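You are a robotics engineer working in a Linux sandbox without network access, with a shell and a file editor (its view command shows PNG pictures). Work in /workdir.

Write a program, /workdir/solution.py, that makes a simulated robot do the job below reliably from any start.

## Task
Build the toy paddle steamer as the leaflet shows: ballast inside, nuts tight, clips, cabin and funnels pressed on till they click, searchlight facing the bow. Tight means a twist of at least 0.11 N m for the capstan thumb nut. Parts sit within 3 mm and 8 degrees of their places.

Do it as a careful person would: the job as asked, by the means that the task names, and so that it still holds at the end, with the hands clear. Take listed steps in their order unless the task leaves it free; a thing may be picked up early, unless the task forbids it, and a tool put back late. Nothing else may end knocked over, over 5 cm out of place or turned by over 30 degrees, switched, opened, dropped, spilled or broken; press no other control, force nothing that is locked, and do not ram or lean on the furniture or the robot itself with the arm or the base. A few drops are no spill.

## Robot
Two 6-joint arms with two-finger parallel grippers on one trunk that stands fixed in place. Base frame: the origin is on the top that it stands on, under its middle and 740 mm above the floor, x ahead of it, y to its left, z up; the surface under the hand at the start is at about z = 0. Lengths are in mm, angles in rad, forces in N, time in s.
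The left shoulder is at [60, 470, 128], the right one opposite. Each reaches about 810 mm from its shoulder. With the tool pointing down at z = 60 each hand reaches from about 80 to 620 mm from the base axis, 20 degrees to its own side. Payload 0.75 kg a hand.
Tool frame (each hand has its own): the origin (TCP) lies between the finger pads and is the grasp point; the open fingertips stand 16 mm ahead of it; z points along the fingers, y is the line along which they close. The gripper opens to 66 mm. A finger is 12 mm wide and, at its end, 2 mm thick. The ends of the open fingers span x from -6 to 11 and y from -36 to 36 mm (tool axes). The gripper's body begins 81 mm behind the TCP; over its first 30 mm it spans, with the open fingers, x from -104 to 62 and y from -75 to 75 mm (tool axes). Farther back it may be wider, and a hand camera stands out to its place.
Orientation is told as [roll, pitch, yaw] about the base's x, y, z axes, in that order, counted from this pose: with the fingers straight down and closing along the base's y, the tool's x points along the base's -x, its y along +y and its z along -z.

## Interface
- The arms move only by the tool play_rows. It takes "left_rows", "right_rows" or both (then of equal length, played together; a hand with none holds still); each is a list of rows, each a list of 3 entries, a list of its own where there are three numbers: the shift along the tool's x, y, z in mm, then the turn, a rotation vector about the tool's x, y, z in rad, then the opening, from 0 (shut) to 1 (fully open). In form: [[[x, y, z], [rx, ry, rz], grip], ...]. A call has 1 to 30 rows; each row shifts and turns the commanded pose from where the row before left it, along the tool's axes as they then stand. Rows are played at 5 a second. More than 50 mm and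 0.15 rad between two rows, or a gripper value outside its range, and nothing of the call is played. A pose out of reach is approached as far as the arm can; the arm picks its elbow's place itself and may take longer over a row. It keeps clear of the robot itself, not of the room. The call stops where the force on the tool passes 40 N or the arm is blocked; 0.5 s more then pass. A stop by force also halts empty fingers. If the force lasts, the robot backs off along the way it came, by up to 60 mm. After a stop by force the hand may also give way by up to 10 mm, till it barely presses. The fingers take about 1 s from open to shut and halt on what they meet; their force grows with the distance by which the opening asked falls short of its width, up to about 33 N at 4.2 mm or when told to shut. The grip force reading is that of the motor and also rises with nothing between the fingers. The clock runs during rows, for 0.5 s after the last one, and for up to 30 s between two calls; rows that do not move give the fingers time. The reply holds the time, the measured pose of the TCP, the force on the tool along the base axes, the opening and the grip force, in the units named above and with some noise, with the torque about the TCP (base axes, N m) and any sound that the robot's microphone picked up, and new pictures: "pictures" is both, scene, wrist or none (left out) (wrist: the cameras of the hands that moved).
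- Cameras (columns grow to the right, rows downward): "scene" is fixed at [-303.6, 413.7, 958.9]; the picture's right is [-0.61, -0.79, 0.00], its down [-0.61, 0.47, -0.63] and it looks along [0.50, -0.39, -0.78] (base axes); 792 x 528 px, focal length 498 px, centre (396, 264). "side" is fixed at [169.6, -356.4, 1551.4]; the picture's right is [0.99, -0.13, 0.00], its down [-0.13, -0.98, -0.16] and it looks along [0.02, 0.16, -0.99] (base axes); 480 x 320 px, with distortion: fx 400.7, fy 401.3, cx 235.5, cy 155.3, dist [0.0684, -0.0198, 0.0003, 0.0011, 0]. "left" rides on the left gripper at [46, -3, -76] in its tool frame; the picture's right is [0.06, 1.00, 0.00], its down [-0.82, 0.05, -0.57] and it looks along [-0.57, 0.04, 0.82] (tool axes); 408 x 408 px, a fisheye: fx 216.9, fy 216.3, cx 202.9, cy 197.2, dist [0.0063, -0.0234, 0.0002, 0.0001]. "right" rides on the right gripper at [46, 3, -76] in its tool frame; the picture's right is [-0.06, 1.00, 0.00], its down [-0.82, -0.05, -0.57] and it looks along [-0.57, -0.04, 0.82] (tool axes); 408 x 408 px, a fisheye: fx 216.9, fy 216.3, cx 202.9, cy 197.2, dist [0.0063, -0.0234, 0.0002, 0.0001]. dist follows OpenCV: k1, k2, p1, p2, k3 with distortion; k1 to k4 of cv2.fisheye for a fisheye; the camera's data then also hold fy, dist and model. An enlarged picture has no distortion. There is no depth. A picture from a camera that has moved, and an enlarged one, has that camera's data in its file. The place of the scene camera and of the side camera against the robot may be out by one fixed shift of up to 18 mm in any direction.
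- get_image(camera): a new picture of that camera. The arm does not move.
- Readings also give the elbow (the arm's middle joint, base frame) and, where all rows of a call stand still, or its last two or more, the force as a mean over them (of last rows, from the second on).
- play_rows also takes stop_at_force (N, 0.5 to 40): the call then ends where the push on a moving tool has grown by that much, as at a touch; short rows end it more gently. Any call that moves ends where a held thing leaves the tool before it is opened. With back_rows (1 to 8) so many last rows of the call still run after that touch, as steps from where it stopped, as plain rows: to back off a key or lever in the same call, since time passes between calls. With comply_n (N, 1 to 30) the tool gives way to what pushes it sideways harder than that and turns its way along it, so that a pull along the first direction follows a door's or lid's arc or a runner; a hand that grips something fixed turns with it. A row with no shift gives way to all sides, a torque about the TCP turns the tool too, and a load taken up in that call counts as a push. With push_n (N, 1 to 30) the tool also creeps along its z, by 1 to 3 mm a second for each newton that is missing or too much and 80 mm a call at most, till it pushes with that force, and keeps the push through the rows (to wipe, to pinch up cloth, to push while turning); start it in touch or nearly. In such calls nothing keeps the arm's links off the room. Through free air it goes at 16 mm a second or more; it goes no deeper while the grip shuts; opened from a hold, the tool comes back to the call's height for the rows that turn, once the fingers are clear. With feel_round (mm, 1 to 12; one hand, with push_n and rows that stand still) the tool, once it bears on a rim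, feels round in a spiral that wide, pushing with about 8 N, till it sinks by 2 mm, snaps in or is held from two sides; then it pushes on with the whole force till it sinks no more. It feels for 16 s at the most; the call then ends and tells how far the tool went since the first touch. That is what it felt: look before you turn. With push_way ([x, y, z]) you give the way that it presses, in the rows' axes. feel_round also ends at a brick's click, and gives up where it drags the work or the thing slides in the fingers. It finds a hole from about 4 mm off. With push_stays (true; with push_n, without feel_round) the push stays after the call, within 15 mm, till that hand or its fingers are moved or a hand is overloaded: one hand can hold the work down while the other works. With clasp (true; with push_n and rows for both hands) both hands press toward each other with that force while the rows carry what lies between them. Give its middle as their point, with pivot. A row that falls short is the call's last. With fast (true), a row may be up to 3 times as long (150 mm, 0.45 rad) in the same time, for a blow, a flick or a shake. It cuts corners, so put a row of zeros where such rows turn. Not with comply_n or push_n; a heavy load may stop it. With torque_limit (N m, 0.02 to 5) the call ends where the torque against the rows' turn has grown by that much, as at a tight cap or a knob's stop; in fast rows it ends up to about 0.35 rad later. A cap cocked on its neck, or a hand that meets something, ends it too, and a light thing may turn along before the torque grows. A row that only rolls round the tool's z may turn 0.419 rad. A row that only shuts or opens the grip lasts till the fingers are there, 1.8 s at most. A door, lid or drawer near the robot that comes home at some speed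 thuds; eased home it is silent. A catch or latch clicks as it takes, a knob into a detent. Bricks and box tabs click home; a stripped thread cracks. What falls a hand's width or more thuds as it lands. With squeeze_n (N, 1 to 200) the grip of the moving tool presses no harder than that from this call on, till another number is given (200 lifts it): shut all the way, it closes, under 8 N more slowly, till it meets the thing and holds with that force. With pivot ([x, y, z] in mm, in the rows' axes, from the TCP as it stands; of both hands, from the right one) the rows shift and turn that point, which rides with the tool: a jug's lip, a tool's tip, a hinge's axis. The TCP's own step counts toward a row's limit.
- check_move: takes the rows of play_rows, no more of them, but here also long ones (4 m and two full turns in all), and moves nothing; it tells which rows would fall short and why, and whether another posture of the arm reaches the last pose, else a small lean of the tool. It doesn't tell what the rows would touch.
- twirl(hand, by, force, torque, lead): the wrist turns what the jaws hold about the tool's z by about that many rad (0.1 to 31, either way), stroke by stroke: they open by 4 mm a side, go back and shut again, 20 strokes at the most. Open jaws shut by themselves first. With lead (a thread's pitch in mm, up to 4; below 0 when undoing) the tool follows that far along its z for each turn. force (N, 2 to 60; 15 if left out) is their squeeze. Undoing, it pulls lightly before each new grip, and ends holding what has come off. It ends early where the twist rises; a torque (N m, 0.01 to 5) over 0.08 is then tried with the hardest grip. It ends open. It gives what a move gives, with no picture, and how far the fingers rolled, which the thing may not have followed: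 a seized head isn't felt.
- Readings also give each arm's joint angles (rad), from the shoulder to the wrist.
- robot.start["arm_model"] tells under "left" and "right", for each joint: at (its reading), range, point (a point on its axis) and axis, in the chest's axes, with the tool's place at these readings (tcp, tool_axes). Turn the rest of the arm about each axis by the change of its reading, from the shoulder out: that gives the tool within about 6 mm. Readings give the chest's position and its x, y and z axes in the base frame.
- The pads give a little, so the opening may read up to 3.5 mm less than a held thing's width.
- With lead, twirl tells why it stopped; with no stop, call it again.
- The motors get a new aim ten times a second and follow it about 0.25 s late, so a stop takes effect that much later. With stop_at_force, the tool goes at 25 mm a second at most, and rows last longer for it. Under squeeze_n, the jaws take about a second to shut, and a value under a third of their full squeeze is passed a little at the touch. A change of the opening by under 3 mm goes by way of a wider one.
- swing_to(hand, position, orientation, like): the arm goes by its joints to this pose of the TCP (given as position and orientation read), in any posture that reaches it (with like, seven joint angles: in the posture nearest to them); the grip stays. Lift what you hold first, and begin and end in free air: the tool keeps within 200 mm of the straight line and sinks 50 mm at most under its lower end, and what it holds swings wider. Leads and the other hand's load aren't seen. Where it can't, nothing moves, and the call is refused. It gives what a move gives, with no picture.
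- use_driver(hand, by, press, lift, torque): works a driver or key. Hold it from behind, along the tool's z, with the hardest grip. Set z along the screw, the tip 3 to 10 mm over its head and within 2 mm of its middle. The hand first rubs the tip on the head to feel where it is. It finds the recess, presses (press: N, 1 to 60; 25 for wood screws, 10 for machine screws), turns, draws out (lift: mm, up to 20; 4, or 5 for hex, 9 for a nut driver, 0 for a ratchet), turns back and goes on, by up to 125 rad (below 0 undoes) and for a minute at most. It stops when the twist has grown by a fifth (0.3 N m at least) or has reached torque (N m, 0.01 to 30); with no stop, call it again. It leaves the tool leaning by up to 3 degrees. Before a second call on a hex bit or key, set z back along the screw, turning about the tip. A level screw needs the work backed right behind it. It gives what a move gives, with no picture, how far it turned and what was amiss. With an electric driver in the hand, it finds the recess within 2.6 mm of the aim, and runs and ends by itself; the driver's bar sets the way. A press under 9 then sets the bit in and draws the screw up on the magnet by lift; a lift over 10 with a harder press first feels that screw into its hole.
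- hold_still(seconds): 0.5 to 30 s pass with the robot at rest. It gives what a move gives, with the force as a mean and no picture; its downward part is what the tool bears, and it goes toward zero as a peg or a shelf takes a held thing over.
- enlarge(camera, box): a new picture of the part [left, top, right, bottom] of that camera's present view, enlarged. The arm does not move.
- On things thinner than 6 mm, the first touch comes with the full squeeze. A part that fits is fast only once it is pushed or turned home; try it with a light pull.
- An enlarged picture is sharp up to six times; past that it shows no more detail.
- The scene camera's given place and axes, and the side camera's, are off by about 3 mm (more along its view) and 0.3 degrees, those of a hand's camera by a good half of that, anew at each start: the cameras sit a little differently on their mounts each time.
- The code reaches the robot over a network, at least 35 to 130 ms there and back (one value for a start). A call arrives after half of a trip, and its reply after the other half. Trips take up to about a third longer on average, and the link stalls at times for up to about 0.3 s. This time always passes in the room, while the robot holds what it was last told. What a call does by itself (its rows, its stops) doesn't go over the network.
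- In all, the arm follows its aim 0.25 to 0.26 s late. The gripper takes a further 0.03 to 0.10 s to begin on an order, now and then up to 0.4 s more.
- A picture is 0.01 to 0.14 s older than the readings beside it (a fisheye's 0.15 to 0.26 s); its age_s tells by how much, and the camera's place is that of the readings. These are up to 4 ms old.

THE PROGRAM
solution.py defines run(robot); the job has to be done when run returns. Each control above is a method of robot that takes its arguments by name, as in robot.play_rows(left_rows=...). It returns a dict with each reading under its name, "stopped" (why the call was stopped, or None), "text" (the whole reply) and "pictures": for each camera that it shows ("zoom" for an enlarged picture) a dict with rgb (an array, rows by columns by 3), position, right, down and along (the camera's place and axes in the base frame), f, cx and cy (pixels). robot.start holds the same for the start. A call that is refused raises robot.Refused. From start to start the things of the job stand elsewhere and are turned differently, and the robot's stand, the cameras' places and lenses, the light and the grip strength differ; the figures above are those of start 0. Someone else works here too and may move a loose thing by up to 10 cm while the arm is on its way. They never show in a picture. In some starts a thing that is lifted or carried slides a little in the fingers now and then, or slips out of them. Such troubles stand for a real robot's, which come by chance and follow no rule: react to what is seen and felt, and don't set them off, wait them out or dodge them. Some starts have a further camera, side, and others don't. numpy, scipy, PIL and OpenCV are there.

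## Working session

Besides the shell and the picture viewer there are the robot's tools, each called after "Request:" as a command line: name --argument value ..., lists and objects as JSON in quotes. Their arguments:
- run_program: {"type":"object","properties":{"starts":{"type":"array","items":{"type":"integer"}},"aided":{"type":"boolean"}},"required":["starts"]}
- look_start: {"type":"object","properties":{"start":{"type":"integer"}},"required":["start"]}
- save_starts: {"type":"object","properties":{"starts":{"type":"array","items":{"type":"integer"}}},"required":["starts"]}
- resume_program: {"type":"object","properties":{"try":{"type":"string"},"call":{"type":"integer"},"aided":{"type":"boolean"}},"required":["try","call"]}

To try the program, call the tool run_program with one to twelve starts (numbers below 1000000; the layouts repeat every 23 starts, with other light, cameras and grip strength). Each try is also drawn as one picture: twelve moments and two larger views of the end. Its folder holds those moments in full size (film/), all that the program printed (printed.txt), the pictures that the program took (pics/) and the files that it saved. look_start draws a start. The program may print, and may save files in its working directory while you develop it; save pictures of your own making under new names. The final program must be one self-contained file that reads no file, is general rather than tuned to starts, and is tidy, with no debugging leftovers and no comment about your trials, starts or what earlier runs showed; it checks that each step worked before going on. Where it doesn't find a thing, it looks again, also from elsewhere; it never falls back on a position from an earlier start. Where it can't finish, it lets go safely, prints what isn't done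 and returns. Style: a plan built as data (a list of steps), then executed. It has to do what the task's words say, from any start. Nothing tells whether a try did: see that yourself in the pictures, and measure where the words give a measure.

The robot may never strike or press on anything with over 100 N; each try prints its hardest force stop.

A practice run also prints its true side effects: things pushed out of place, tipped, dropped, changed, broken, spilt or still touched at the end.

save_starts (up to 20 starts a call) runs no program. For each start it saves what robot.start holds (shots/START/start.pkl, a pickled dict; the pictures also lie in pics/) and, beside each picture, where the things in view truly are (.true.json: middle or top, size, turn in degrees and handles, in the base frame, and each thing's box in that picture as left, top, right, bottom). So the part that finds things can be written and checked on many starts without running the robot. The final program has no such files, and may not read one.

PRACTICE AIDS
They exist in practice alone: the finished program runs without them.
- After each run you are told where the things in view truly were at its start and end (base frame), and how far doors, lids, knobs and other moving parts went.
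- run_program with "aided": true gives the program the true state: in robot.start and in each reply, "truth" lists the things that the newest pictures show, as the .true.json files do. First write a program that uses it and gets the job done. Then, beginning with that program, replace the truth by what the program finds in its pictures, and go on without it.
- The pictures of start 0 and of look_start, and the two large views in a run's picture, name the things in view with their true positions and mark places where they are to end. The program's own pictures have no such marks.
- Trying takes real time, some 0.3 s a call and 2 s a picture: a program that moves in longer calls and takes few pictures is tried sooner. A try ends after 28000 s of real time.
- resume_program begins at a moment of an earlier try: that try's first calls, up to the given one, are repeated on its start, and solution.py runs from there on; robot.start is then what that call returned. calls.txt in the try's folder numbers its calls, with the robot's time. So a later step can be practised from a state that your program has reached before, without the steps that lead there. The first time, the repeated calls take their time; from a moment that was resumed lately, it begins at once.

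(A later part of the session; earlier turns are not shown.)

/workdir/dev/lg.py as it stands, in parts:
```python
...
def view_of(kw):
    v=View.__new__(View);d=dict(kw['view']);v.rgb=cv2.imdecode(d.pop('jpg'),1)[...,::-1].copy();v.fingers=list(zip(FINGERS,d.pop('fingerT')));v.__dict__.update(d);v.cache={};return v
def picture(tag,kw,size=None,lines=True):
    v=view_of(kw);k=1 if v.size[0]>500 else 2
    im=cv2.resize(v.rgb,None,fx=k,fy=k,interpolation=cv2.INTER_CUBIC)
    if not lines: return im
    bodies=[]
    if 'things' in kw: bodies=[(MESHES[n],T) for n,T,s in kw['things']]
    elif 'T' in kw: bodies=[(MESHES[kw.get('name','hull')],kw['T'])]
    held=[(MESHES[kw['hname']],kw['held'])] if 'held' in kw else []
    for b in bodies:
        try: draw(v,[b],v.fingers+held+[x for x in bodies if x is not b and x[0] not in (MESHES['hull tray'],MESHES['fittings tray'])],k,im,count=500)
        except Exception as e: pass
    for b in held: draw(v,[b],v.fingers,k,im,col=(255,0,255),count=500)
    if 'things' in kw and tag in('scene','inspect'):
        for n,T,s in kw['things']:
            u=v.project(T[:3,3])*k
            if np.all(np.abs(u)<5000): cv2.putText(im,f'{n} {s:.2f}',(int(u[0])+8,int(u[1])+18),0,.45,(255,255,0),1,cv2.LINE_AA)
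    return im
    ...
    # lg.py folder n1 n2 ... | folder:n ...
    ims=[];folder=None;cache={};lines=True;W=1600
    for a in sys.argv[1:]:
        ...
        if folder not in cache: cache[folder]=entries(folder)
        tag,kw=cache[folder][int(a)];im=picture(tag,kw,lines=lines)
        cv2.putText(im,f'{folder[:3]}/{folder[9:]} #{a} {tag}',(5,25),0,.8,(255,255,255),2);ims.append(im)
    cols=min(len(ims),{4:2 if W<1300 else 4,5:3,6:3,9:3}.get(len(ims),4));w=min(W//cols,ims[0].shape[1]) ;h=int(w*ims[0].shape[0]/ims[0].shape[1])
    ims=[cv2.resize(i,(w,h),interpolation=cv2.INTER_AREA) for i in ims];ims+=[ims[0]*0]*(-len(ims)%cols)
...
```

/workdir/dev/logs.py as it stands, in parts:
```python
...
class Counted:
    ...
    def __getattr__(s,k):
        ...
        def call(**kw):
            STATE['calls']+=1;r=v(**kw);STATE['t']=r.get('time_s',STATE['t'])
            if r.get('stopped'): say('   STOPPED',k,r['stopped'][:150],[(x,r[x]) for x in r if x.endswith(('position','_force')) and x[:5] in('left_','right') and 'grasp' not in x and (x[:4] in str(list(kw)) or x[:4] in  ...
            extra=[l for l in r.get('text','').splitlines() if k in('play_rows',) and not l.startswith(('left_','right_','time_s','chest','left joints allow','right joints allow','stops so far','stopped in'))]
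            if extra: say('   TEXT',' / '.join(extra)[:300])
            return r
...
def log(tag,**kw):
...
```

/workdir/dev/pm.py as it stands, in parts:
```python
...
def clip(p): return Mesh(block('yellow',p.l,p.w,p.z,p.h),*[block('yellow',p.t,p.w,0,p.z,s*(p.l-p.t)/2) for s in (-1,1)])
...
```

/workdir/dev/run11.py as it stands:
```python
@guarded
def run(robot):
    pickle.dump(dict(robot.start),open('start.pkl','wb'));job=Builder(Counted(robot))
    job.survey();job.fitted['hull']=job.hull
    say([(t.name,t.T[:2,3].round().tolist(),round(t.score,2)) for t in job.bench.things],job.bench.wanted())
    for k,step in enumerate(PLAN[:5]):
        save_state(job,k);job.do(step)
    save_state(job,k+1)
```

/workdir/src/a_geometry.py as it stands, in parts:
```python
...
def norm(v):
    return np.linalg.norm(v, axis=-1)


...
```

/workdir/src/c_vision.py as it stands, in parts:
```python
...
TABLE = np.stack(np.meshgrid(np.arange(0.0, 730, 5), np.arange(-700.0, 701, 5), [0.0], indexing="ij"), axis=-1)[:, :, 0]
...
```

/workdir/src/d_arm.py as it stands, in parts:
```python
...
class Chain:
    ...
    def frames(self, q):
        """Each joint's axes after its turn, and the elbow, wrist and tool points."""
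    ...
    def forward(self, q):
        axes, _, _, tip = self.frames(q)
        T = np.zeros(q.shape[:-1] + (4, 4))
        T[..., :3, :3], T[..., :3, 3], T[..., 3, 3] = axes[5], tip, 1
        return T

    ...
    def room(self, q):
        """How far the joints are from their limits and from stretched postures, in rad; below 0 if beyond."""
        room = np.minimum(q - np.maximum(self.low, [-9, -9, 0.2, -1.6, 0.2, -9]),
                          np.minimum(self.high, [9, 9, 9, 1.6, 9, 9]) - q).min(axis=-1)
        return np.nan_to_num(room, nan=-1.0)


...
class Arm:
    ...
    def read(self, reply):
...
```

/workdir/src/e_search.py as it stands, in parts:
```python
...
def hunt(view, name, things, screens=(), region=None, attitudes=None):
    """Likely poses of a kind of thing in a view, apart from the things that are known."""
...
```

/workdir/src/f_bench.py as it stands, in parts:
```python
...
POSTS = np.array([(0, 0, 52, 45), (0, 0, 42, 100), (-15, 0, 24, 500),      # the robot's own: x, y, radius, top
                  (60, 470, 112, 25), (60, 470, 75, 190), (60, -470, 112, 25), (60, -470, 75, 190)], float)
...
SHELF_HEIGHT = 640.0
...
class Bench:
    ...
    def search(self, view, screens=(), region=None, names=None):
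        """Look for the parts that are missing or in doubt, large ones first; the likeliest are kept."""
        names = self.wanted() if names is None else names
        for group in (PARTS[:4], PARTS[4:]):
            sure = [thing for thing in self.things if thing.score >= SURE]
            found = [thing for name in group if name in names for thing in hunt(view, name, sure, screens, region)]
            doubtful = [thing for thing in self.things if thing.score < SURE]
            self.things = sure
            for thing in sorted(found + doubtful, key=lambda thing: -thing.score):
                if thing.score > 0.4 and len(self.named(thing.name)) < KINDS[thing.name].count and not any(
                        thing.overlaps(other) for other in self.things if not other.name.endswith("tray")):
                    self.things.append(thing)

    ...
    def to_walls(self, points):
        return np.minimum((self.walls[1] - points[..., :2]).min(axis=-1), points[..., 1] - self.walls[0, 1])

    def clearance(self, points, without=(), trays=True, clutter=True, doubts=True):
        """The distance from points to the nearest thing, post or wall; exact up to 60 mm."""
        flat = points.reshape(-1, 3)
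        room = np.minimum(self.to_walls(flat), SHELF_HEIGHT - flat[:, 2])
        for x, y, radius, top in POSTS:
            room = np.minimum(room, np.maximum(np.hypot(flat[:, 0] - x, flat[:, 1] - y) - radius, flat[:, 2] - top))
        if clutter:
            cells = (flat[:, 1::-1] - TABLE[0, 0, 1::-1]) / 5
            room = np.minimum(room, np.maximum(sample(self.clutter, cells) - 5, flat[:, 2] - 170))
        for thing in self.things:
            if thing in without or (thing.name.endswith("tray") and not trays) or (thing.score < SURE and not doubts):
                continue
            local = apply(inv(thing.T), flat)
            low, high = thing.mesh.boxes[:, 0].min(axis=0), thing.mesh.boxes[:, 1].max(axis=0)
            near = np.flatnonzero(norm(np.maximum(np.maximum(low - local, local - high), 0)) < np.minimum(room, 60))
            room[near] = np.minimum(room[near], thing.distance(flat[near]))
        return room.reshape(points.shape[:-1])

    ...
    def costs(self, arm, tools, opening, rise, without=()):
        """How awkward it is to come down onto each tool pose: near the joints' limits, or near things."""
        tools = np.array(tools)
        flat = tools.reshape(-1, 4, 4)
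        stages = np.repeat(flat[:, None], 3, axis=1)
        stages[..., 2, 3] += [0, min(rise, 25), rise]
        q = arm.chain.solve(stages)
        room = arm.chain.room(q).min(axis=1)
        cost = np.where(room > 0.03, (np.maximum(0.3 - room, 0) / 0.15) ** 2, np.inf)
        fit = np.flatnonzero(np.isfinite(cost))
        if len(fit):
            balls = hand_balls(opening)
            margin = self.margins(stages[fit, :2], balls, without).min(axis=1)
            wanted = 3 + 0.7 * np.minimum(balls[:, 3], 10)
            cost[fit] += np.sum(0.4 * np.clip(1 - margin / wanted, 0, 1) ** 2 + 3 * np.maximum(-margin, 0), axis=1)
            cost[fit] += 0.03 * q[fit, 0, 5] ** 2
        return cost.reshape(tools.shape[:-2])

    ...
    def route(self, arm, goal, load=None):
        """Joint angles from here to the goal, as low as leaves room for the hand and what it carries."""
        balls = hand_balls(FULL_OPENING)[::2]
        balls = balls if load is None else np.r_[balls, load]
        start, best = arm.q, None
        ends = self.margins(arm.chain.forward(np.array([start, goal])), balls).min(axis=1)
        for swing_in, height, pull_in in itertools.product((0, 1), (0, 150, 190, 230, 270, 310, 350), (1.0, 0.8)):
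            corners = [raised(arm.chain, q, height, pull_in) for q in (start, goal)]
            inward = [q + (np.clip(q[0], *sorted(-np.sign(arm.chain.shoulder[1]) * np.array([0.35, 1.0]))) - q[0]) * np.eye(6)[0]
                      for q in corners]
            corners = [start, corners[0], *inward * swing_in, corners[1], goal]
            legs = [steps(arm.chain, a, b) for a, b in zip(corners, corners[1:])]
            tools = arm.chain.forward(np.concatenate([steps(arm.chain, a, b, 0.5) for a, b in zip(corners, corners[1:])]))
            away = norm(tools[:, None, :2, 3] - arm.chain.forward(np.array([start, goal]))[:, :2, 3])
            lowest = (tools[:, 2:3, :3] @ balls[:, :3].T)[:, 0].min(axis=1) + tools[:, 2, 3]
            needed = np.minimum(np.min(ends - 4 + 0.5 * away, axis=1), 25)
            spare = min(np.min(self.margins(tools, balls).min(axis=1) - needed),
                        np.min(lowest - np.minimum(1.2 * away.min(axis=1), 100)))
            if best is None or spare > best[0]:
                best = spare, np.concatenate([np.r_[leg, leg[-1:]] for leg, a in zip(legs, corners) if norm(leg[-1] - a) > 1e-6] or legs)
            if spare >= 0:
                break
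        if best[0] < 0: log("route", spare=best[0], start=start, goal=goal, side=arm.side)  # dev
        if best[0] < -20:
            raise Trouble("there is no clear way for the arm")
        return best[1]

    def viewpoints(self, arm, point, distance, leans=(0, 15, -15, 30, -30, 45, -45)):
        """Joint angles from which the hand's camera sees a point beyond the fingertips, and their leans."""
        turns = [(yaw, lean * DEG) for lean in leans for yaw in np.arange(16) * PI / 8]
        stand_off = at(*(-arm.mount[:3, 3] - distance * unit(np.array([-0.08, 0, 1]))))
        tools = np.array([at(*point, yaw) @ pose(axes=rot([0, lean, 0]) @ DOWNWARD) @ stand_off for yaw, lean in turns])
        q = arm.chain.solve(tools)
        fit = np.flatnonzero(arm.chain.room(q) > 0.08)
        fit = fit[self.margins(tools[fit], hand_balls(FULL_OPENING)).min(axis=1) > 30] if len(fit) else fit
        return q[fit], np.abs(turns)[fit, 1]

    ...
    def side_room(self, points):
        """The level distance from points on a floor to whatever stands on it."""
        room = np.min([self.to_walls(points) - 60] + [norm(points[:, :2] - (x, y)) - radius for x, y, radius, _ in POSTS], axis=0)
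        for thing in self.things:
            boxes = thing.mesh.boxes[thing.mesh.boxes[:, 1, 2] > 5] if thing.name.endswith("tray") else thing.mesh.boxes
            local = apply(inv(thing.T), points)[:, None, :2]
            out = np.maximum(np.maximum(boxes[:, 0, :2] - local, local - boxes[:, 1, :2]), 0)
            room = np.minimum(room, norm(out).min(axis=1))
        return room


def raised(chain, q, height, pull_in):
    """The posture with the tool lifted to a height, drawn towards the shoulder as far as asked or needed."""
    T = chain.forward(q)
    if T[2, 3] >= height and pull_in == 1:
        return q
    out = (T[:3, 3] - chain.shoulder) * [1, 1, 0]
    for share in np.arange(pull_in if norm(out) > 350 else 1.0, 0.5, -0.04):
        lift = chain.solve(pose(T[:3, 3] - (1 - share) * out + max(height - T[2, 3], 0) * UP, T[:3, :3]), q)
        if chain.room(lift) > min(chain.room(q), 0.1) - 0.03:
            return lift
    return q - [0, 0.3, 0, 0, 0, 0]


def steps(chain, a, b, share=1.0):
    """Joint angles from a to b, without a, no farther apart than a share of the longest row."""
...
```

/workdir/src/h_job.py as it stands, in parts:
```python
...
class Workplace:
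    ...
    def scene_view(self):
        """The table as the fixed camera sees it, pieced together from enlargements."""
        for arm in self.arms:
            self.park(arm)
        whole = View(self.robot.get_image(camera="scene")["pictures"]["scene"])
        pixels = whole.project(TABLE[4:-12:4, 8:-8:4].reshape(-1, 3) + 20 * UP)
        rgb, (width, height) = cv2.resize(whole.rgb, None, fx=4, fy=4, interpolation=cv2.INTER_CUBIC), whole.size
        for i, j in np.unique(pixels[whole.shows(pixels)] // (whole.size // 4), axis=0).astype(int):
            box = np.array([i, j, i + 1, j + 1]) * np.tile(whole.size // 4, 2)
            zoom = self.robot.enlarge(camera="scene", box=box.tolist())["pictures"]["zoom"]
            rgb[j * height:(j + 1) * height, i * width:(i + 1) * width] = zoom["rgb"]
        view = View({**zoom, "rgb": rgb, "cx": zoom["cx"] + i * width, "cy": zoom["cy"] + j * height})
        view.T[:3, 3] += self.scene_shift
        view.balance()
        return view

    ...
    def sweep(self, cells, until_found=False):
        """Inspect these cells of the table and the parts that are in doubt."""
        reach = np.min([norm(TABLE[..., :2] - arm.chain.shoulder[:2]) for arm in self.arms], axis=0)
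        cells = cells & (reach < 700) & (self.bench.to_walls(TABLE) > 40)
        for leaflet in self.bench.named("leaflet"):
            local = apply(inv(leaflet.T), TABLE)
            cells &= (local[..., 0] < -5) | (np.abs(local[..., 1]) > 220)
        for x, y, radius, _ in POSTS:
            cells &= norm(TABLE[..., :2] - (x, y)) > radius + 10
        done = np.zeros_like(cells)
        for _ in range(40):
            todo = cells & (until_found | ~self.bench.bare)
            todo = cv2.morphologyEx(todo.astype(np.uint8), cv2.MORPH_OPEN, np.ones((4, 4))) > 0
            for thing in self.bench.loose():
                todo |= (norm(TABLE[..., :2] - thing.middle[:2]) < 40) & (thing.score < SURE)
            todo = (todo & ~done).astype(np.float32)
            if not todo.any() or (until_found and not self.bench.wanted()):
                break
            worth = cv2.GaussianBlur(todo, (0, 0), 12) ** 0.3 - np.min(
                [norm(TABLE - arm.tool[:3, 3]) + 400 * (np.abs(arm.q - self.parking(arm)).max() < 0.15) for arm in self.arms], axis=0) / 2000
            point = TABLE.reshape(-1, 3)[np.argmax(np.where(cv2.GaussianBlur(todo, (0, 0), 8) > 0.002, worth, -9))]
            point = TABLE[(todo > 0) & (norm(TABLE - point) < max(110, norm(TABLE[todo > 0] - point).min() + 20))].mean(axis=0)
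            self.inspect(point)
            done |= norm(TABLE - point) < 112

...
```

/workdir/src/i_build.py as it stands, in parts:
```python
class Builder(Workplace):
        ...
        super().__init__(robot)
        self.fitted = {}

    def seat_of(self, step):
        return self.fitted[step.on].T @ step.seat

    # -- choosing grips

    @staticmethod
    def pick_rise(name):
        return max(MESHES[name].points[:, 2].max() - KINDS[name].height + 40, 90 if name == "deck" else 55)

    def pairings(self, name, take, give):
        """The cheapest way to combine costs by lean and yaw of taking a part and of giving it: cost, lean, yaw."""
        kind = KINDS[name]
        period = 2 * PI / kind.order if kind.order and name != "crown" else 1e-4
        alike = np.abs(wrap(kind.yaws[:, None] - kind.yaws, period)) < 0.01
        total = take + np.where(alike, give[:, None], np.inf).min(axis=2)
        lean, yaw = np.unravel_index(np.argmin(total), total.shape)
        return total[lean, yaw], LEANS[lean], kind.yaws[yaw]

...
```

View /workdir/pics/m.png

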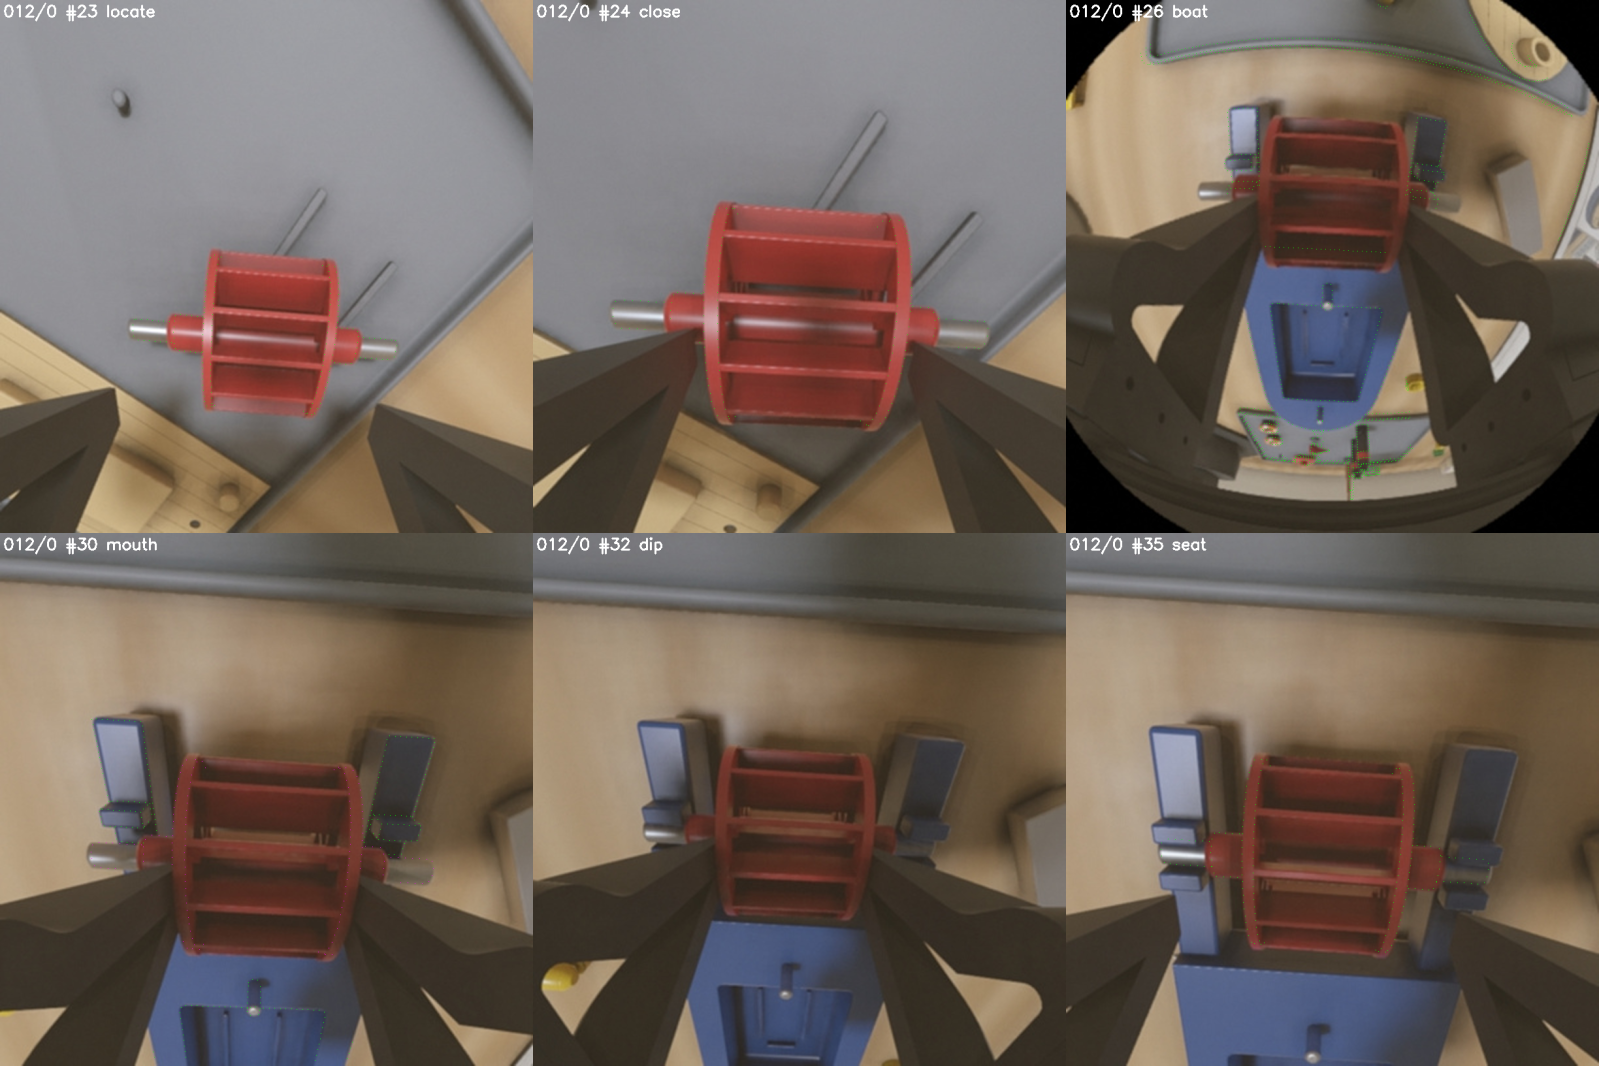

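```bash
cd /workdir; python3 - <<'E'
p='src/d_arm.py';s=open(p).read()
s=s.replace('''        room = np.minimum(q - np.maximum(self.low, [-9, -9, 0.2, -1.6, 0.2, -9]),
                          np.minimum(self.high, [9, 9, 9, 1.6, 9, 9]) - q).min(axis=-1)
        return np.nan_to_num(room, nan=-1.0)
''','''        room = np.minimum(q - np.maximum(self.low, [-2.1, -9, 0.2, -1.6, 0.2, -9]),
                          np.minimum(self.high, [2.1, 9, 9, 1.6, 9, 9]) - q).min(axis=-1)
        return np.nan_to_num(room, nan=-1.0)

    def elbow_corners(self, q):
        """Two points at the upper arm's far end, which stands out behind the elbow."""
        axes, elbow, _, _ = self.frames(q)
        return elbow[..., None, :] + np.array([[-59, 25, -12], [-59, -25, -12]]) @ np.swapaxes(axes[1], -1, -2)
''')
open(p,'w').write(s)
p='src/f_bench.py';s=open(p).read()
s=s.replace('''    def clearance(self,''','''    def elbow_room(self, arm, q):
        return self.to_walls(arm.chain.elbow_corners(q)).min(axis=-1) - 32

    def clearance(self,''')
s=s.replace('''        room = arm.chain.room(q).min(axis=1)
''','''        room = np.minimum(arm.chain.room(q), np.nan_to_num(self.elbow_room(arm, q)) / 150).min(axis=1)
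''')
s=s.replace("(0, 150, 190, 230, 270, 310, 350), (1.0, 0.8)):","(0, 150, 190, 230, 270, 310, 350), (1.0, 0.8, 1.4)):")
s=s.replace('''            tools = arm.chain.forward(np.concatenate([steps(arm.chain, a, b, 0.5) for a, b in zip(corners, corners[1:])]))
''','''            path = np.concatenate([steps(arm.chain, a, b, 0.5) for a, b in zip(corners, corners[1:])])
            tools = arm.chain.forward(path)
''')
s=s.replace('''                        np.min(lowest - np.minimum(1.2 * away.min(axis=1), 100)))
''','''                        np.min(lowest - np.minimum(1.2 * away.min(axis=1), 100)),
                        3 * (self.elbow_room(arm, path).min() - min(self.elbow_room(arm, np.array([start, goal])).min() - 2, 10)))
''')
s=s.replace("fit = np.flatnonzero(arm.chain.room(q) > 0.08)","fit = np.flatnonzero((arm.chain.room(q) > 0.08) & (self.elbow_room(arm, q) > 15))")
s=s.replace('''    for share in np.arange(pull_in if norm(out) > 350 else 1.0, 0.5, -0.04):''','''    for share in np.arange(np.clip(pull_in, min(280 / norm(out), 1), max(400 / norm(out), 1)), 0.5, -0.04):''')
s=s.replace("drawn towards the shoulder as far as asked or needed","and its reach scaled as asked or as far as needed")
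s=s.replace('''            found = [thing for name in group if name in names for thing in hunt(view, name, sure, screens, region)]
''','''            found = [thing for name in group if name in names for thing in hunt(view, name, sure, screens, region)
                     if self.to_posts(thing.middle) > 0 and self.to_walls(thing.middle) > 20]
''')
s=s.replace('''    def elbow_room(self''','''    @staticmethod
    def to_posts(points):
        return np.min([np.maximum(norm(points[..., :2] - (x, y)) - radius, points[..., 2] - top) for x, y, radius, top in POSTS], axis=0)

    def elbow_room(self''')
s=s.replace('''        room = np.minimum(self.to_walls(flat), SHELF_HEIGHT - flat[:, 2])
        for x, y, radius, top in POSTS:
            room = np.minimum(room, np.maximum(np.hypot(flat[:, 0] - x, flat[:, 1] - y) - radius, flat[:, 2] - top))
''','''        room = np.min([self.to_walls(flat), self.to_posts(flat), SHELF_HEIGHT - flat[:, 2]], axis=0)
''')
s=s.replace('''np.min([self.to_walls(points) - 60] + [norm(points[:, :2] - (x, y)) - radius for x, y, radius, _ in POSTS], axis=0)''','''np.minimum(self.to_walls(points) - 60, self.to_posts(points))''')
open(p,'w').write(s)
p='src/h_job.py';s=open(p).read()
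s=s.replace('''        for x, y, radius, _ in POSTS:
            cells &= norm(TABLE[..., :2] - (x, y)) > radius + 10
''','')
s=s.replace("(self.bench.to_walls(TABLE) > 40)","(self.bench.to_walls(TABLE) > 40) & (self.bench.to_posts(TABLE) > 10)")
open(p,'w').write(s)
p='dev/lg.py';s=open(p).read()
s=s.replace("def picture(tag,kw,size=None,lines=True):\n    v=view_of(kw);k=1 if v.size[0]>500 else 2\n","def picture(tag,kw,size=None,lines=True):\n    v=view_of(kw);k=size/v.size[0]\n")
s=s.replace("interpolation=cv2.INTER_CUBIC)\n    if not lines","interpolation=cv2.INTER_CUBIC if k>1 else cv2.INTER_AREA)\n    if not lines")
s=s.replace("ims=[];folder=None","n=sum(a.isdigit() for a in sys.argv[1:]);ims=[];folder=None")
s=s.replace("tag,kw=cache[folder][int(a)];im=picture(tag,kw,lines=lines)","cols=min(n,{4:2 if W<1300 else 4,5:3,6:3,9:3}.get(n,4));tag,kw=cache[folder][int(a)];im=picture(tag,kw,min(W//cols,1600 if tag=='scene' else 800),lines=lines)")
s=s.replace("(5,25),0,.8,(255,255,255),2)","(5,15),0,.5,(255,255,255),1,cv2.LINE_AA)")
s=s.replace("cols=min(len(ims),{4:2 if W<1300 else 4,5:3,6:3,9:3}.get(len(ims),4));w=min(W//cols,ims[0].shape[1]) ;h=int(w*ims[0].shape[0]/ims[0].shape[1])","h,w=ims[0].shape[:2]")
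open(p,'w').write(s)
p='dev/logs.py';s=open(p).read()
s=s.replace("x.endswith(('position','_force'))","x.endswith(('position','_force','angles'))")
open(p,'w').write(s)
E
sed -i 's/PLAN\[:5\]/PLAN/' dev/run11.py; python3 dev/p1.py 0 7 8 11 14 19; python3 dev/build.py dev/logs.py dev/run11.py
```

```text
0 [275. -75.] -90 4s paddl:l3/10 balla:l2/-10 clip:l0 clip:l17/10 deck:l3/20 life :r0 life :r0 nut:l0 nut:l9/10> nut:r0 cabin:r0 funne:r0 funne:r0 wheel:r0 crown:r0 crown:r0 roof:r1/-10 mast:r0 searc:r0 baske:r0 penna:r0
7 [255. -77.] 80 4s paddl:l9/40 balla:l1 clip:r4/-20 clip:r8/40 deck:l29/-30 life :r0 life :r0 nut:r0 nut:r0 cabin:r0 funne:r0 funne:r0 wheel:r3/20 crown:r0 crown:r0 roof:r0 mast:r1/-10 searc:r25/30 baske:r2/-20 penna:r8> penna:l0
8 [ 318. -130.] -156 4s paddl:r0 balla:r6/-20 clip:l9/10> clip:r0 clip:l5/-30 deck:linf FAIL life :r0 life :r0 nut:r0 nut:l8> nut:r0 cabin:r0 funne:r0 funne:r0 wheel:r0 crown:r0 crown:r0 roof:r0 mast:r0 searc:r2/20 baske:r0 penna:r2/20
11 [317. -86.] -92 4s paddl:l9/40 balla:r1 clip:l0 clip:r4/20 deck:l3/20 life :r0 life :r0 nut:r0 nut:l8> nut:r0 cabin:r0 funne:r0 funne:r0 wheel:r0 crown:r0 crown:r0 roof:r0 mast:r0 searc:r182/-30 FAIL baske:r1 penna:r0
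14 [317. -65.] -87 3s paddl:l0 balla:r3/-20 clip:l0 clip:l4/10 deck:l2/-20 life :r0 life :r0 nut:r0 nut:r0 cabin:r0 funne:r0 funne:r0 wheel:r2/20 crown:r0 crown:r0 roof:r1/10 mast:r0 searc:r0 baske:r0 penna:r0
19 [328. -81.] -81 3s paddl:l0 balla:r1 clip:l0 clip:l1/10 deck:l15/20 life :r0 life :r0 nut:l0 nut:r0 cabin:r0 funne:r0 funne:r0 wheel:r0 crown:r0 crown:r2/-20 roof:r1/-10 mast:r0 searc:r1 baske:r0 penna:r45
1967 lines
```

Request:
run_program --starts '[0,1,4]'

```text
start 0: the program ran to its end; ended at 197 s after 94 calls; force stops 0; side effects: none; picture: runs/013_start0/film.png
truly, at the start (base frame, mm): toy boat hull middle [275.0, -75.0, 29.0], turned -90.0 degrees; ballast weight middle [410.0, 42.0, 8.0], turned 124.0 degrees; paddle wheel middle [270.0, 329.0, 33.0], turned 33.0 degrees; boat deck middle [390.0, 263.0, 15.0], turned -90.0 degrees; life ring middle [200.0, -317.0, 15.0], turned -90.0 degrees; life ring middle [200.0, -381.0, 15.0], turned -90.0 degrees; wheelhouse middle [400.0, -594.0, 14.0], turned -145.0 degrees; wheelhouse roof middle [249.0, -512.0, 15.0], turned 83.0 degrees; searchlight middle [131.0, -44.0, 16.0], turned 170.0 degrees; funnel crown middle [522.0, -451.0, 7.0], turned -162.0 degrees; funnel crown middle [383.0, -176.0, 7.0], turned -23.0 degrees; mast middle [340.0, -509.0, 56.0], turned -90.0 degrees; lookout basket middle [540.0, -507.0, 7.0], turned 8.0 degrees; pennant middle [279.0, -422.0, 13.0], turned 176.0 degrees; bearing clip middle [297.0, 175.0, 12.0], turned 65.0 degrees; bearing clip middle [72.0, 133.0, 8.0], turned -103.0 degrees
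truly, at the end (base frame, mm): toy boat hull middle [274.0, -73.0, 29.0], turned -90.0 degrees; ballast weight middle [410.0, 42.0, 8.0], turned 124.0 degrees; paddle wheel middle [274.0, 62.0, 36.0], turned -90.0 degrees; boat deck middle [390.0, 263.0, 15.0], turned -90.0 degrees; life ring middle [200.0, -317.0, 15.0], turned -90.0 degrees; life ring middle [200.0, -381.0, 15.0], turned -90.0 degrees; wheelhouse middle [400.0, -594.0, 14.0], turned -145.0 degrees; wheelhouse roof middle [249.0, -512.0, 15.0], turned 83.0 degrees; searchlight middle [131.0, -44.0, 16.0], turned 170.0 degrees; funnel crown middle [522.0, -451.0, 7.0], turned -162.0 degrees; funnel crown middle [383.0, -176.0, 7.0], turned -23.0 degrees; mast middle [340.0, -509.0, 56.0], turned -90.0 degrees; lookout basket middle [540.0, -507.0, 7.0], turned 8.0 degrees; pennant middle [279.0, -422.0, 13.0], turned 176.0 degrees; bearing clip middle [297.0, 175.0, 12.0], turned 65.0 degrees; bearing clip middle [72.0, 133.0, 8.0], turned -103.0 degrees
FAILED Missing('the ballast is not where it was') (1611, 'locate')
cpu 27 mem 298

start 1: the program ran to its end; ended at 205 s after 90 calls; force stops 0; side effects: none; picture: runs/013_start1/film.png
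truly, at the start (base frame, mm): toy boat hull middle [318.0, 21.0, 29.0], turned -89.0 degrees; ballast weight middle [264.0, 302.0, 12.0], turned 160.0 degrees; paddle wheel middle [116.0, 178.0, 29.0], turned -149.0 degrees; boat deck middle [440.0, 363.0, 15.0], turned -90.0 degrees; life ring middle [250.0, -217.0, 15.0], turned -90.0 degrees; life ring middle [250.0, -281.0, 15.0], turned -90.0 degrees; wheelhouse middle [427.0, -112.0, 14.0], turned -125.0 degrees; wheelhouse roof middle [456.0, -389.0, 15.0], turned -54.0 degrees; searchlight middle [560.0, -273.0, 16.0], turned 15.0 degrees; funnel crown middle [428.0, 19.0, 7.0], turned 174.0 degrees; funnel crown middle [147.0, -117.0, 7.0], turned -54.0 degrees; mast middle [390.0, -409.0, 56.0], turned -90.0 degrees; lookout basket middle [559.0, -428.0, 7.0], turned -95.0 degrees; pennant middle [86.0, -217.0, 9.0], turned -82.0 degrees; bearing clip middle [112.0, -18.0, 8.0], turned -36.0 degrees; bearing clip middle [577.0, 306.0, 8.0], turned -71.0 degrees
truly, at the end (base frame, mm): toy boat hull middle [317.0, 23.0, 29.0], turned -89.0 degrees; ballast weight middle [264.0, 302.0, 12.0], turned 160.0 degrees; paddle wheel middle [316.0, 157.0, 36.0], turned -89.0 degrees; boat deck middle [440.0, 363.0, 15.0], turned -90.0 degrees; life ring middle [250.0, -217.0, 15.0], turned -90.0 degrees; life ring middle [250.0, -281.0, 15.0], turned -90.0 degrees; wheelhouse middle [427.0, -112.0, 14.0], turned -125.0 degrees; wheelhouse roof middle [456.0, -389.0, 15.0], turned -54.0 degrees; searchlight middle [560.0, -273.0, 16.0], turned 15.0 degrees; funnel crown middle [428.0, 19.0, 7.0], turned 174.0 degrees; funnel crown middle [147.0, -117.0, 7.0], turned -54.0 degrees; mast middle [390.0,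 -409.0, 56.0], turned -90.0 degrees; lookout basket middle [559.0, -428.0, 7.0], turned -95.0 degrees; pennant middle [86.0, -217.0, 9.0], turned -82.0 degrees; bearing clip middle [112.0, -18.0, 8.0], turned -36.0 degrees; bearing clip middle [577.0, 306.0, 8.0], turned -71.0 degrees
FAILED Trouble('no grip on the ballast has room') (1701, 'plan')
cpu 29 mem 263

start 4: the program ran to its end; ended at 507 s after 312 calls; force stops 5, the hardest at 63 N; side effects: boat deck is still touched; picture: runs/013_start4/film.png
truly, at the start (base frame, mm): toy boat hull middle [269.0, -32.0, 29.0], turned -89.0 degrees; ballast weight middle [113.0, 257.0, 8.0], turned -174.0 degrees; paddle wheel middle [237.0, 388.0, 33.0], turned -90.0 degrees; boat deck middle [390.0, 313.0, 15.0], turned -90.0 degrees; life ring middle [200.0, -267.0, 15.0], turned -90.0 degrees; life ring middle [200.0, -331.0, 15.0], turned -90.0 degrees; wheelhouse middle [581.0, -370.0, 14.0], turned 54.0 degrees; wheelhouse roof middle [32.0, -313.0, 11.0], turned -4.0 degrees; searchlight middle [483.0, -415.0, 16.0], turned -70.0 degrees; funnel crown middle [430.0, -405.0, 11.0], turned -65.0 degrees; funnel crown middle [599.0, -306.0, 7.0], turned -24.0 degrees; mast middle [340.0, -459.0, 56.0], turned -90.0 degrees; lookout basket middle [140.0, -174.0, 7.0], turned 146.0 degrees; pennant middle [258.0, -538.0, 9.0], turned 118.0 degrees; bearing clip middle [270.0, 307.0, 12.0], turned -12.0 degrees; bearing clip middle [398.0, -106.0, 8.0], turned -40.0 degrees
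truly, at the end (base frame, mm): toy boat hull middle [264.0, -35.0, 29.0], turned -88.0 degrees; ballast weight middle [265.0, -49.0, 16.0], turned -88.0 degrees; paddle wheel middle [258.0, 100.0, 36.0], turned -88.0 degrees; boat deck middle [283.0, -72.0, 118.0], turned -84.0 degrees; life ring middle [200.0, -267.0, 15.0], turned -90.0 degrees; life ring middle [200.0, -331.0, 15.0], turned -90.0 degrees; wheelhouse middle [581.0, -370.0, 14.0], turned 54.0 degrees; wheelhouse roof middle [32.0, -313.0, 11.0], turned -4.0 degrees; searchlight middle [483.0, -415.0, 16.0], turned -70.0 degrees; funnel crown middle [430.0, -405.0, 11.0], turned -65.0 degrees; funnel crown middle [599.0, -306.0, 7.0], turned -24.0 degrees; mast middle [340.0, -459.0, 56.0], turned -90.0 degrees; lookout basket middle [140.0, -174.0, 7.0], turned 146.0 degrees; pennant middle [258.0, -538.0, 9.0], turned 118.0 degrees; bearing clip middle [306.0, 102.0, 40.0], turned 94.0 degrees; bearing clip middle [212.0, 98.0, 40.0], turned -88.0 degrees
FAILED Missing('the boat is not where it was') (1645, 'see_boat')
cpu 28 mem 244
```

```bash
cd /workdir; cat > dev/sl.sh <<'E'
#!/bin/bash
# sl.sh run start [from-pattern]
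grep -v "calibrate\|^  File\|^     \|^    [a-z~^]\|Traceback\|^$" /workdir/runs/$1_start$2/log.txt | sed -e 's/name=//; s/\.0\([], ]\)/\1/g; s/-0\([],]\)/0\1/g; s/ hname=.*//; s/ text=$//' | cut -c1-${W:-200}
E
chmod +x dev/sl.sh; dev/sl.sh 013 4 | sed -n '/step 0/,$p' | grep -v " held \| mouth " | head -120
```

```text
== step 0 paddle wheel call 66 t 157 cpu 23
#23 t157 c66 plan paddle wheel cost=0.05 lean=0 yaw=180 side=left at=[238.62,392.78,-4.22] relay=None
#24 t163 c68 locate paddle wheel score=0.72 moved=[-1.88,-3.7,1.74,0,0.02,0]
#25 t168 c72 close paddle wheel score=0.7 moved=[0.8,0.46,2.29,0,-0.01,0]
#26 t171 c74 grip paddle wheel width=43.1 miss=[-0.06,0.07,0.17,0,0,0] shift=[0.17,0.82,0,0,0,0]
#27 t177 c77 boat support=0.88 seen=371 moved=[-0.24,-1.31,0.31,0,0,0]
#32 t185 c84 trim tries=2 miss=[0.28,0.09,0,-0.35,-0.65,0.15] above=6.3
#33 t188 c86 dip paddle wheel aside=[0,0] miss=[-0.87,-0.57,-9.78,2.04,1.56,-0.14]
#34 t190 c87 press newtons=3 left=-2.91 force=[1.11,-0.79,11.8] click=False stopped=None
#35 t195 c92 boat support=0.9 seen=504 moved=[-0.08,1.22,0.56,0,0,0]
#36 t195 c93 seat paddle wheel support=0.8 seen=112 miss=[-1.39,-1.54,-2.53,-1.01,1.15,0.48]
== step 1 ballast call 93 t 195 cpu 23
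#37 t195 c93 plan ballast cost=1.43 lean=0 yaw=0 side=left at=[111.65,263.97,5.89] relay=None
#38 t200 c95 locate ballast score=0.92 moved=[5.21,-2.13,-13.19,-0.08,-0.17,-0.02]
#39 t200 c95 plan ballast cost=27.41 lean=0 yaw=180 side=left at=[116.87,261.85,-7.3] relay=None
#40 t206 c97 locate ballast score=0.87 moved=[-5.18,-2.26,4.53,-0.06,0.16,0.01]
#41 t206 c97 plan ballast cost=1.89 lean=-10 yaw=180 side=left at=[111.69,259.59,-2.76] relay=None
#42 t209 c99 locate ballast score=0.78 moved=[-0.06,0.22,1.38,0.01,-0.04,-0.01]
#43 t212 c102 close ballast score=0.88 moved=[-0.01,-0.21,0.59,0,0.03,0]
#44 t217 c105 grip ballast width=29.7 miss=[0.11,0.41,-0.3,0,0,0] shift=[-0.23,-0.17,0.17,0,0,0]
#45 t224 c108 boat support=0.94 seen=421 moved=[0.96,0.09,0.65,0,0,0]
#50 t240 c120 trim tries=6 miss=[-0.14,-0.4,0,-1.15,-0.55,0.16] above=1.93
#51 t242 c122 dip ballast aside=[0,0] miss=[-0.36,0.27,-2.26,1.67,0.94,0.49]
#54 t258 c134 trim tries=6 miss=[0.81,-0.4,0,0.38,0.03,-0.17] above=7.65
#55 t260 c136 dip ballast aside=[0.9,0] miss=[0.22,-0.59,-1.21,0.38,0.17,-0.16]
#58 t269 c143 trim tries=3 miss=[-0.34,0.05,0,3.61,-0.03,0.17] above=6.68
#59 t271 c145 dip ballast aside=[-0.9,0] miss=[-1.7,-0.14,-2.18,-2.81,0.33,-0.24]
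#62 t284 c155 trim tries=6 miss=[-1.24,0.29,0,0.46,0.31,0.03] above=11.58
#63 t286 c157 dip ballast aside=[0,0.8] miss=[-0.63,0.28,-2.37,0.66,0.22,0.08]
#66 t295 c164 trim tries=2 miss=[-0.22,-0.21,0,0.18,0.03,-0.1] above=4.73
#67 t297 c166 dip ballast aside=[0,-0.8] miss=[0.08,-1.08,-0.72,0.26,0.08,0.24]
#70 t313 c178 trim tries=6 miss=[0.29,0.2,0,1.06,0.79,0.11] above=11.39
#71 t316 c180 dip ballast aside=[1.7,0] miss=[0.19,-0.59,-1.91,0.3,-0.33,0.04]
#74 t329 c190 trim tries=6 miss=[-0.11,-0.47,0,0.81,-0.63,-0.01] above=4.16
#75 t331 c192 dip ballast aside=[-1.7,0] miss=[-1.56,-1.08,-2.57,-0.19,0.75,-0.17]
#76 t333 c193 press newtons=3 left=2.03 force=[2.01,-4.12,10.46] click=False stopped=None
#77 t339 c198 boat support=0.94 seen=516 moved=[-5.43,3.06,0.02,0,0,0]
#78 t339 c199 seat ballast support=0.94 seen=350 miss=[-0.55,-0.43,0.17,-0.17,1.79,0.28]
== step 2 port clip call 199 t 339 cpu 25
#79 t339 c199 plan clip cost=0.07 lean=0 yaw=90 side=left at=[272.57,308.61,1.63] relay=None
#80 t343 c201 locate clip score=0.64 moved=[-2.79,-0.95,-3.49,0.06,-0.01,0.02]
#81 t350 c206 close clip score=0.91 moved=[0.3,0.93,3.02,-0.04,0.01,0]
#82 t357 c210 grip clip width=26.9 miss=[2.48,-1.55,1.3,-0.01,-0.01,0] shift=[0.5,-0.56,0.32,0,0,0]
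#83 t364 c213 boat support=0.9 seen=409 moved=[-0.64,1.24,-1.15,0,0.01,0]
#88 t379 c225 trim tries=6 miss=[-0.14,0.44,0,0.77,0.42,-0.13] above=3.79
#89 t381 c227 dip clip aside=[0,0] miss=[-1.06,1.28,-11.89,0.9,0.74,0.05]
   TEXT heard: snap
#90 t383 c228 press newtons=6 left=-2.7 force=[2.27,-1.61,20.77] click=False stopped=None
#91 t385 c229 press newtons=12 left=-6.29 force=[1.84,-1.92,32.8] click=False stopped=None
   STOPPED play_rows stopped in row 3 (left hand): the force on the tool passed its limit at 45 N (the readings are from after the stop); the commanded pose is now the mea [('left_position', [310.3, 1
#92 t386 c230 press newtons=18 left=-5.54 force=[2,-3.1,7.5] click=False stopped=stopped in row 3 (left hand): the force on the tool passed its limit at 45 N (the readings are from after the stop); th
   STOPPED play_rows stopped in row 5 (left hand): the force on the tool passed its limit at 51 N (the readings are from after the stop); the commanded pose is now the mea [('left_position', [309.9, 1
#93 t388 c231 press newtons=25 left=-6.8 force=[-0.2,-1.2,8.6] click=False stopped=stopped in row 5 (left hand): the force on the tool passed its limit at 51 N (the readings are from after the stop); 
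#94 t393 c236 boat support=0.92 seen=371 moved=[2.32,-2.68,-0.44,0,0,0]
#95 t393 c237 seat clip support=0.97 seen=205 miss=[0.44,-0.11,-1.67,-5.62,-1.42,1.51]
== step 3 starboard clip call 237 t 393 cpu 26
#96 t393 c237 plan clip cost=5.17 lean=-30 yaw=270 side=right at=[398.93,-105.21,-1.79] relay=None
#97 t401 c240 locate clip score=0.93 moved=[0.53,4.03,-0.1,0.03,-0.06,0.04]
#98 t407 c244 close clip score=0.94 moved=[-0.09,-0.32,1.18,0,0,-0.01]
#99 t410 c246 grip clip width=26.7 miss=[0.58,-0.49,-0.4,0,0,0] shift=[-0.47,0.22,-0.24,0,0,0]
#100 t416 c249 boat support=0.78 seen=295 moved=[-0.05,0.59,0.49,0.01,0,0]
#105 t430 c260 trim tries=5 miss=[-0.14,0.17,0,-1.16,1.47,-0.15] above=11.72
#106 t432 c262 dip clip aside=[0,0] miss=[0.67,0.09,0.68,-0.09,-1.41,-0.08]
#109 t445 c272 trim tries=6 miss=[-1.11,-0.85,0,-0.83,-0.17,0.12] above=19.56
#110 t448 c274 dip clip aside=[0.9,0] miss=[0.88,-0.95,-3.21,-1.19,0.49,-0.24]
#113 t462 c285 trim tries=6 miss=[-0.26,0.28,0,-0.02,0.18,0.29] above=3.94
#114 t464 c287 dip clip aside=[-0.9,0] miss=[-1.01,-0.32,-4.58,-0.67,-0.16,0.05]
   TEXT heard: snap
#115 t468 c289 press newtons=6 left=0.46 force=[3.77,17.13,21.72] click=False stopped=None
   STOPPED play_rows stopped in row 5 (right hand): the force on the tool passed its limit at 43 N (the readings are from after the stop); the commanded pose is now the me [('right_position', [213.3, 
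#116 t470 c290 press newtons=12 left=-0.28 force=[-0.8,-9.7,-0.7] click=False stopped=stopped in row 5 (right hand): the force on the tool passed its limit at 43 N (the readings are from after the sto
   STOPPED play_rows stopped in row 5 (right hand): the force on the tool passed its limit at 63 N (the readings are from after the stop); the commanded pose is now the me [('right_position', [212.5, 
#117 t471 c291 press newtons=18 left=-1.43 force=[0.5,-0.2,3] click=False stopped=stopped in row 5 (right hand): the force on the tool passed its limit at 63 N (the readings are from after the stop); 
   STOPPED play_rows stopped in row 4 (right hand): the force on the tool passed its limit at 46 N (the readings are from after the stop); the commanded pose is now the me [('right_position', [212.2, 
#118 t472 c292 press newtons=25 left=-1.37 force=[1.8,8.9,3.3] click=False stopped=stopped in row 4 (right hand): the force on the tool passed its limit at 46 N (the readings are from after the stop);
#119 t478 c297 boat support=0.78 seen=288 moved=[-2.05,-4.1,0.81,-0.01,0,0.02]
#120 t478 c298 seat clip support=0.83 seen=193 miss=[-0.28,-3.14,0.5,-13.41,0.35,-0.71]
== step 4 deck call 298 t 478 cpu 28
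#121 t478 c298 plan deck cost=0.57 lean=-10 yaw=0 side=left at=[390.65,318.21,1.87] relay=None
#122 t488 c301 locate deck score=0.84 moved=[-0.32,-2.42,0.91,0,0,0]
#123 t496 c306 close deck score=0.75 moved=[-0.25,-0.29,0.47,0.01,0,0]
#124 t500 c309 grip deck width=46.2 miss=[0.65,-0.28,-0.08,0,0,-0.01] shift=[-0.01,-0.3,-0.01,0,0,0]
#125 t507 c312 boat support=0 seen=0 moved=[0,0,0,0,0,0]
<run_path>.Missing: the boat is not where it was
```

```bash
cd /workdir; for k in 0 1; do dev/sl.sh 013 $k | grep -A6 "step 1"; grep -o "('ballast[^)]*)" runs/013_start$k/log.txt; done
```

```text
== step 1 ballast call 92 t 191 cpu 27
#37 t191 c92 plan ballast cost=12.2 lean=-30 yaw=0 side=left at=[625.63,412.23,1.87] relay=None
#38 t197 c94 locate ballast score=0.23 moved=[57.53,34.67,-0.88,-0.03,0.08,0.4]
<run_path>.Missing: the ballast is not where it was
('ballast', [626.0, 412.0], 0.71)
== step 1 ballast call 90 t 205 cpu 28
#36 t205 c90 plan ballast cost=921.3 lean=40 yaw=180 side=right at=[665.51,-401.98,-11.41] relay=[130,70,0]
<run_path>.Trouble: no grip on the ballast has room
('ballast', [666.0, -402.0], 0.66)
```

```bash
cd /workdir; python3 dev/lg.py 013_start4 38 43 49 51 78 81 87 89 95 104 120 125
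```

```text
(no output)
```

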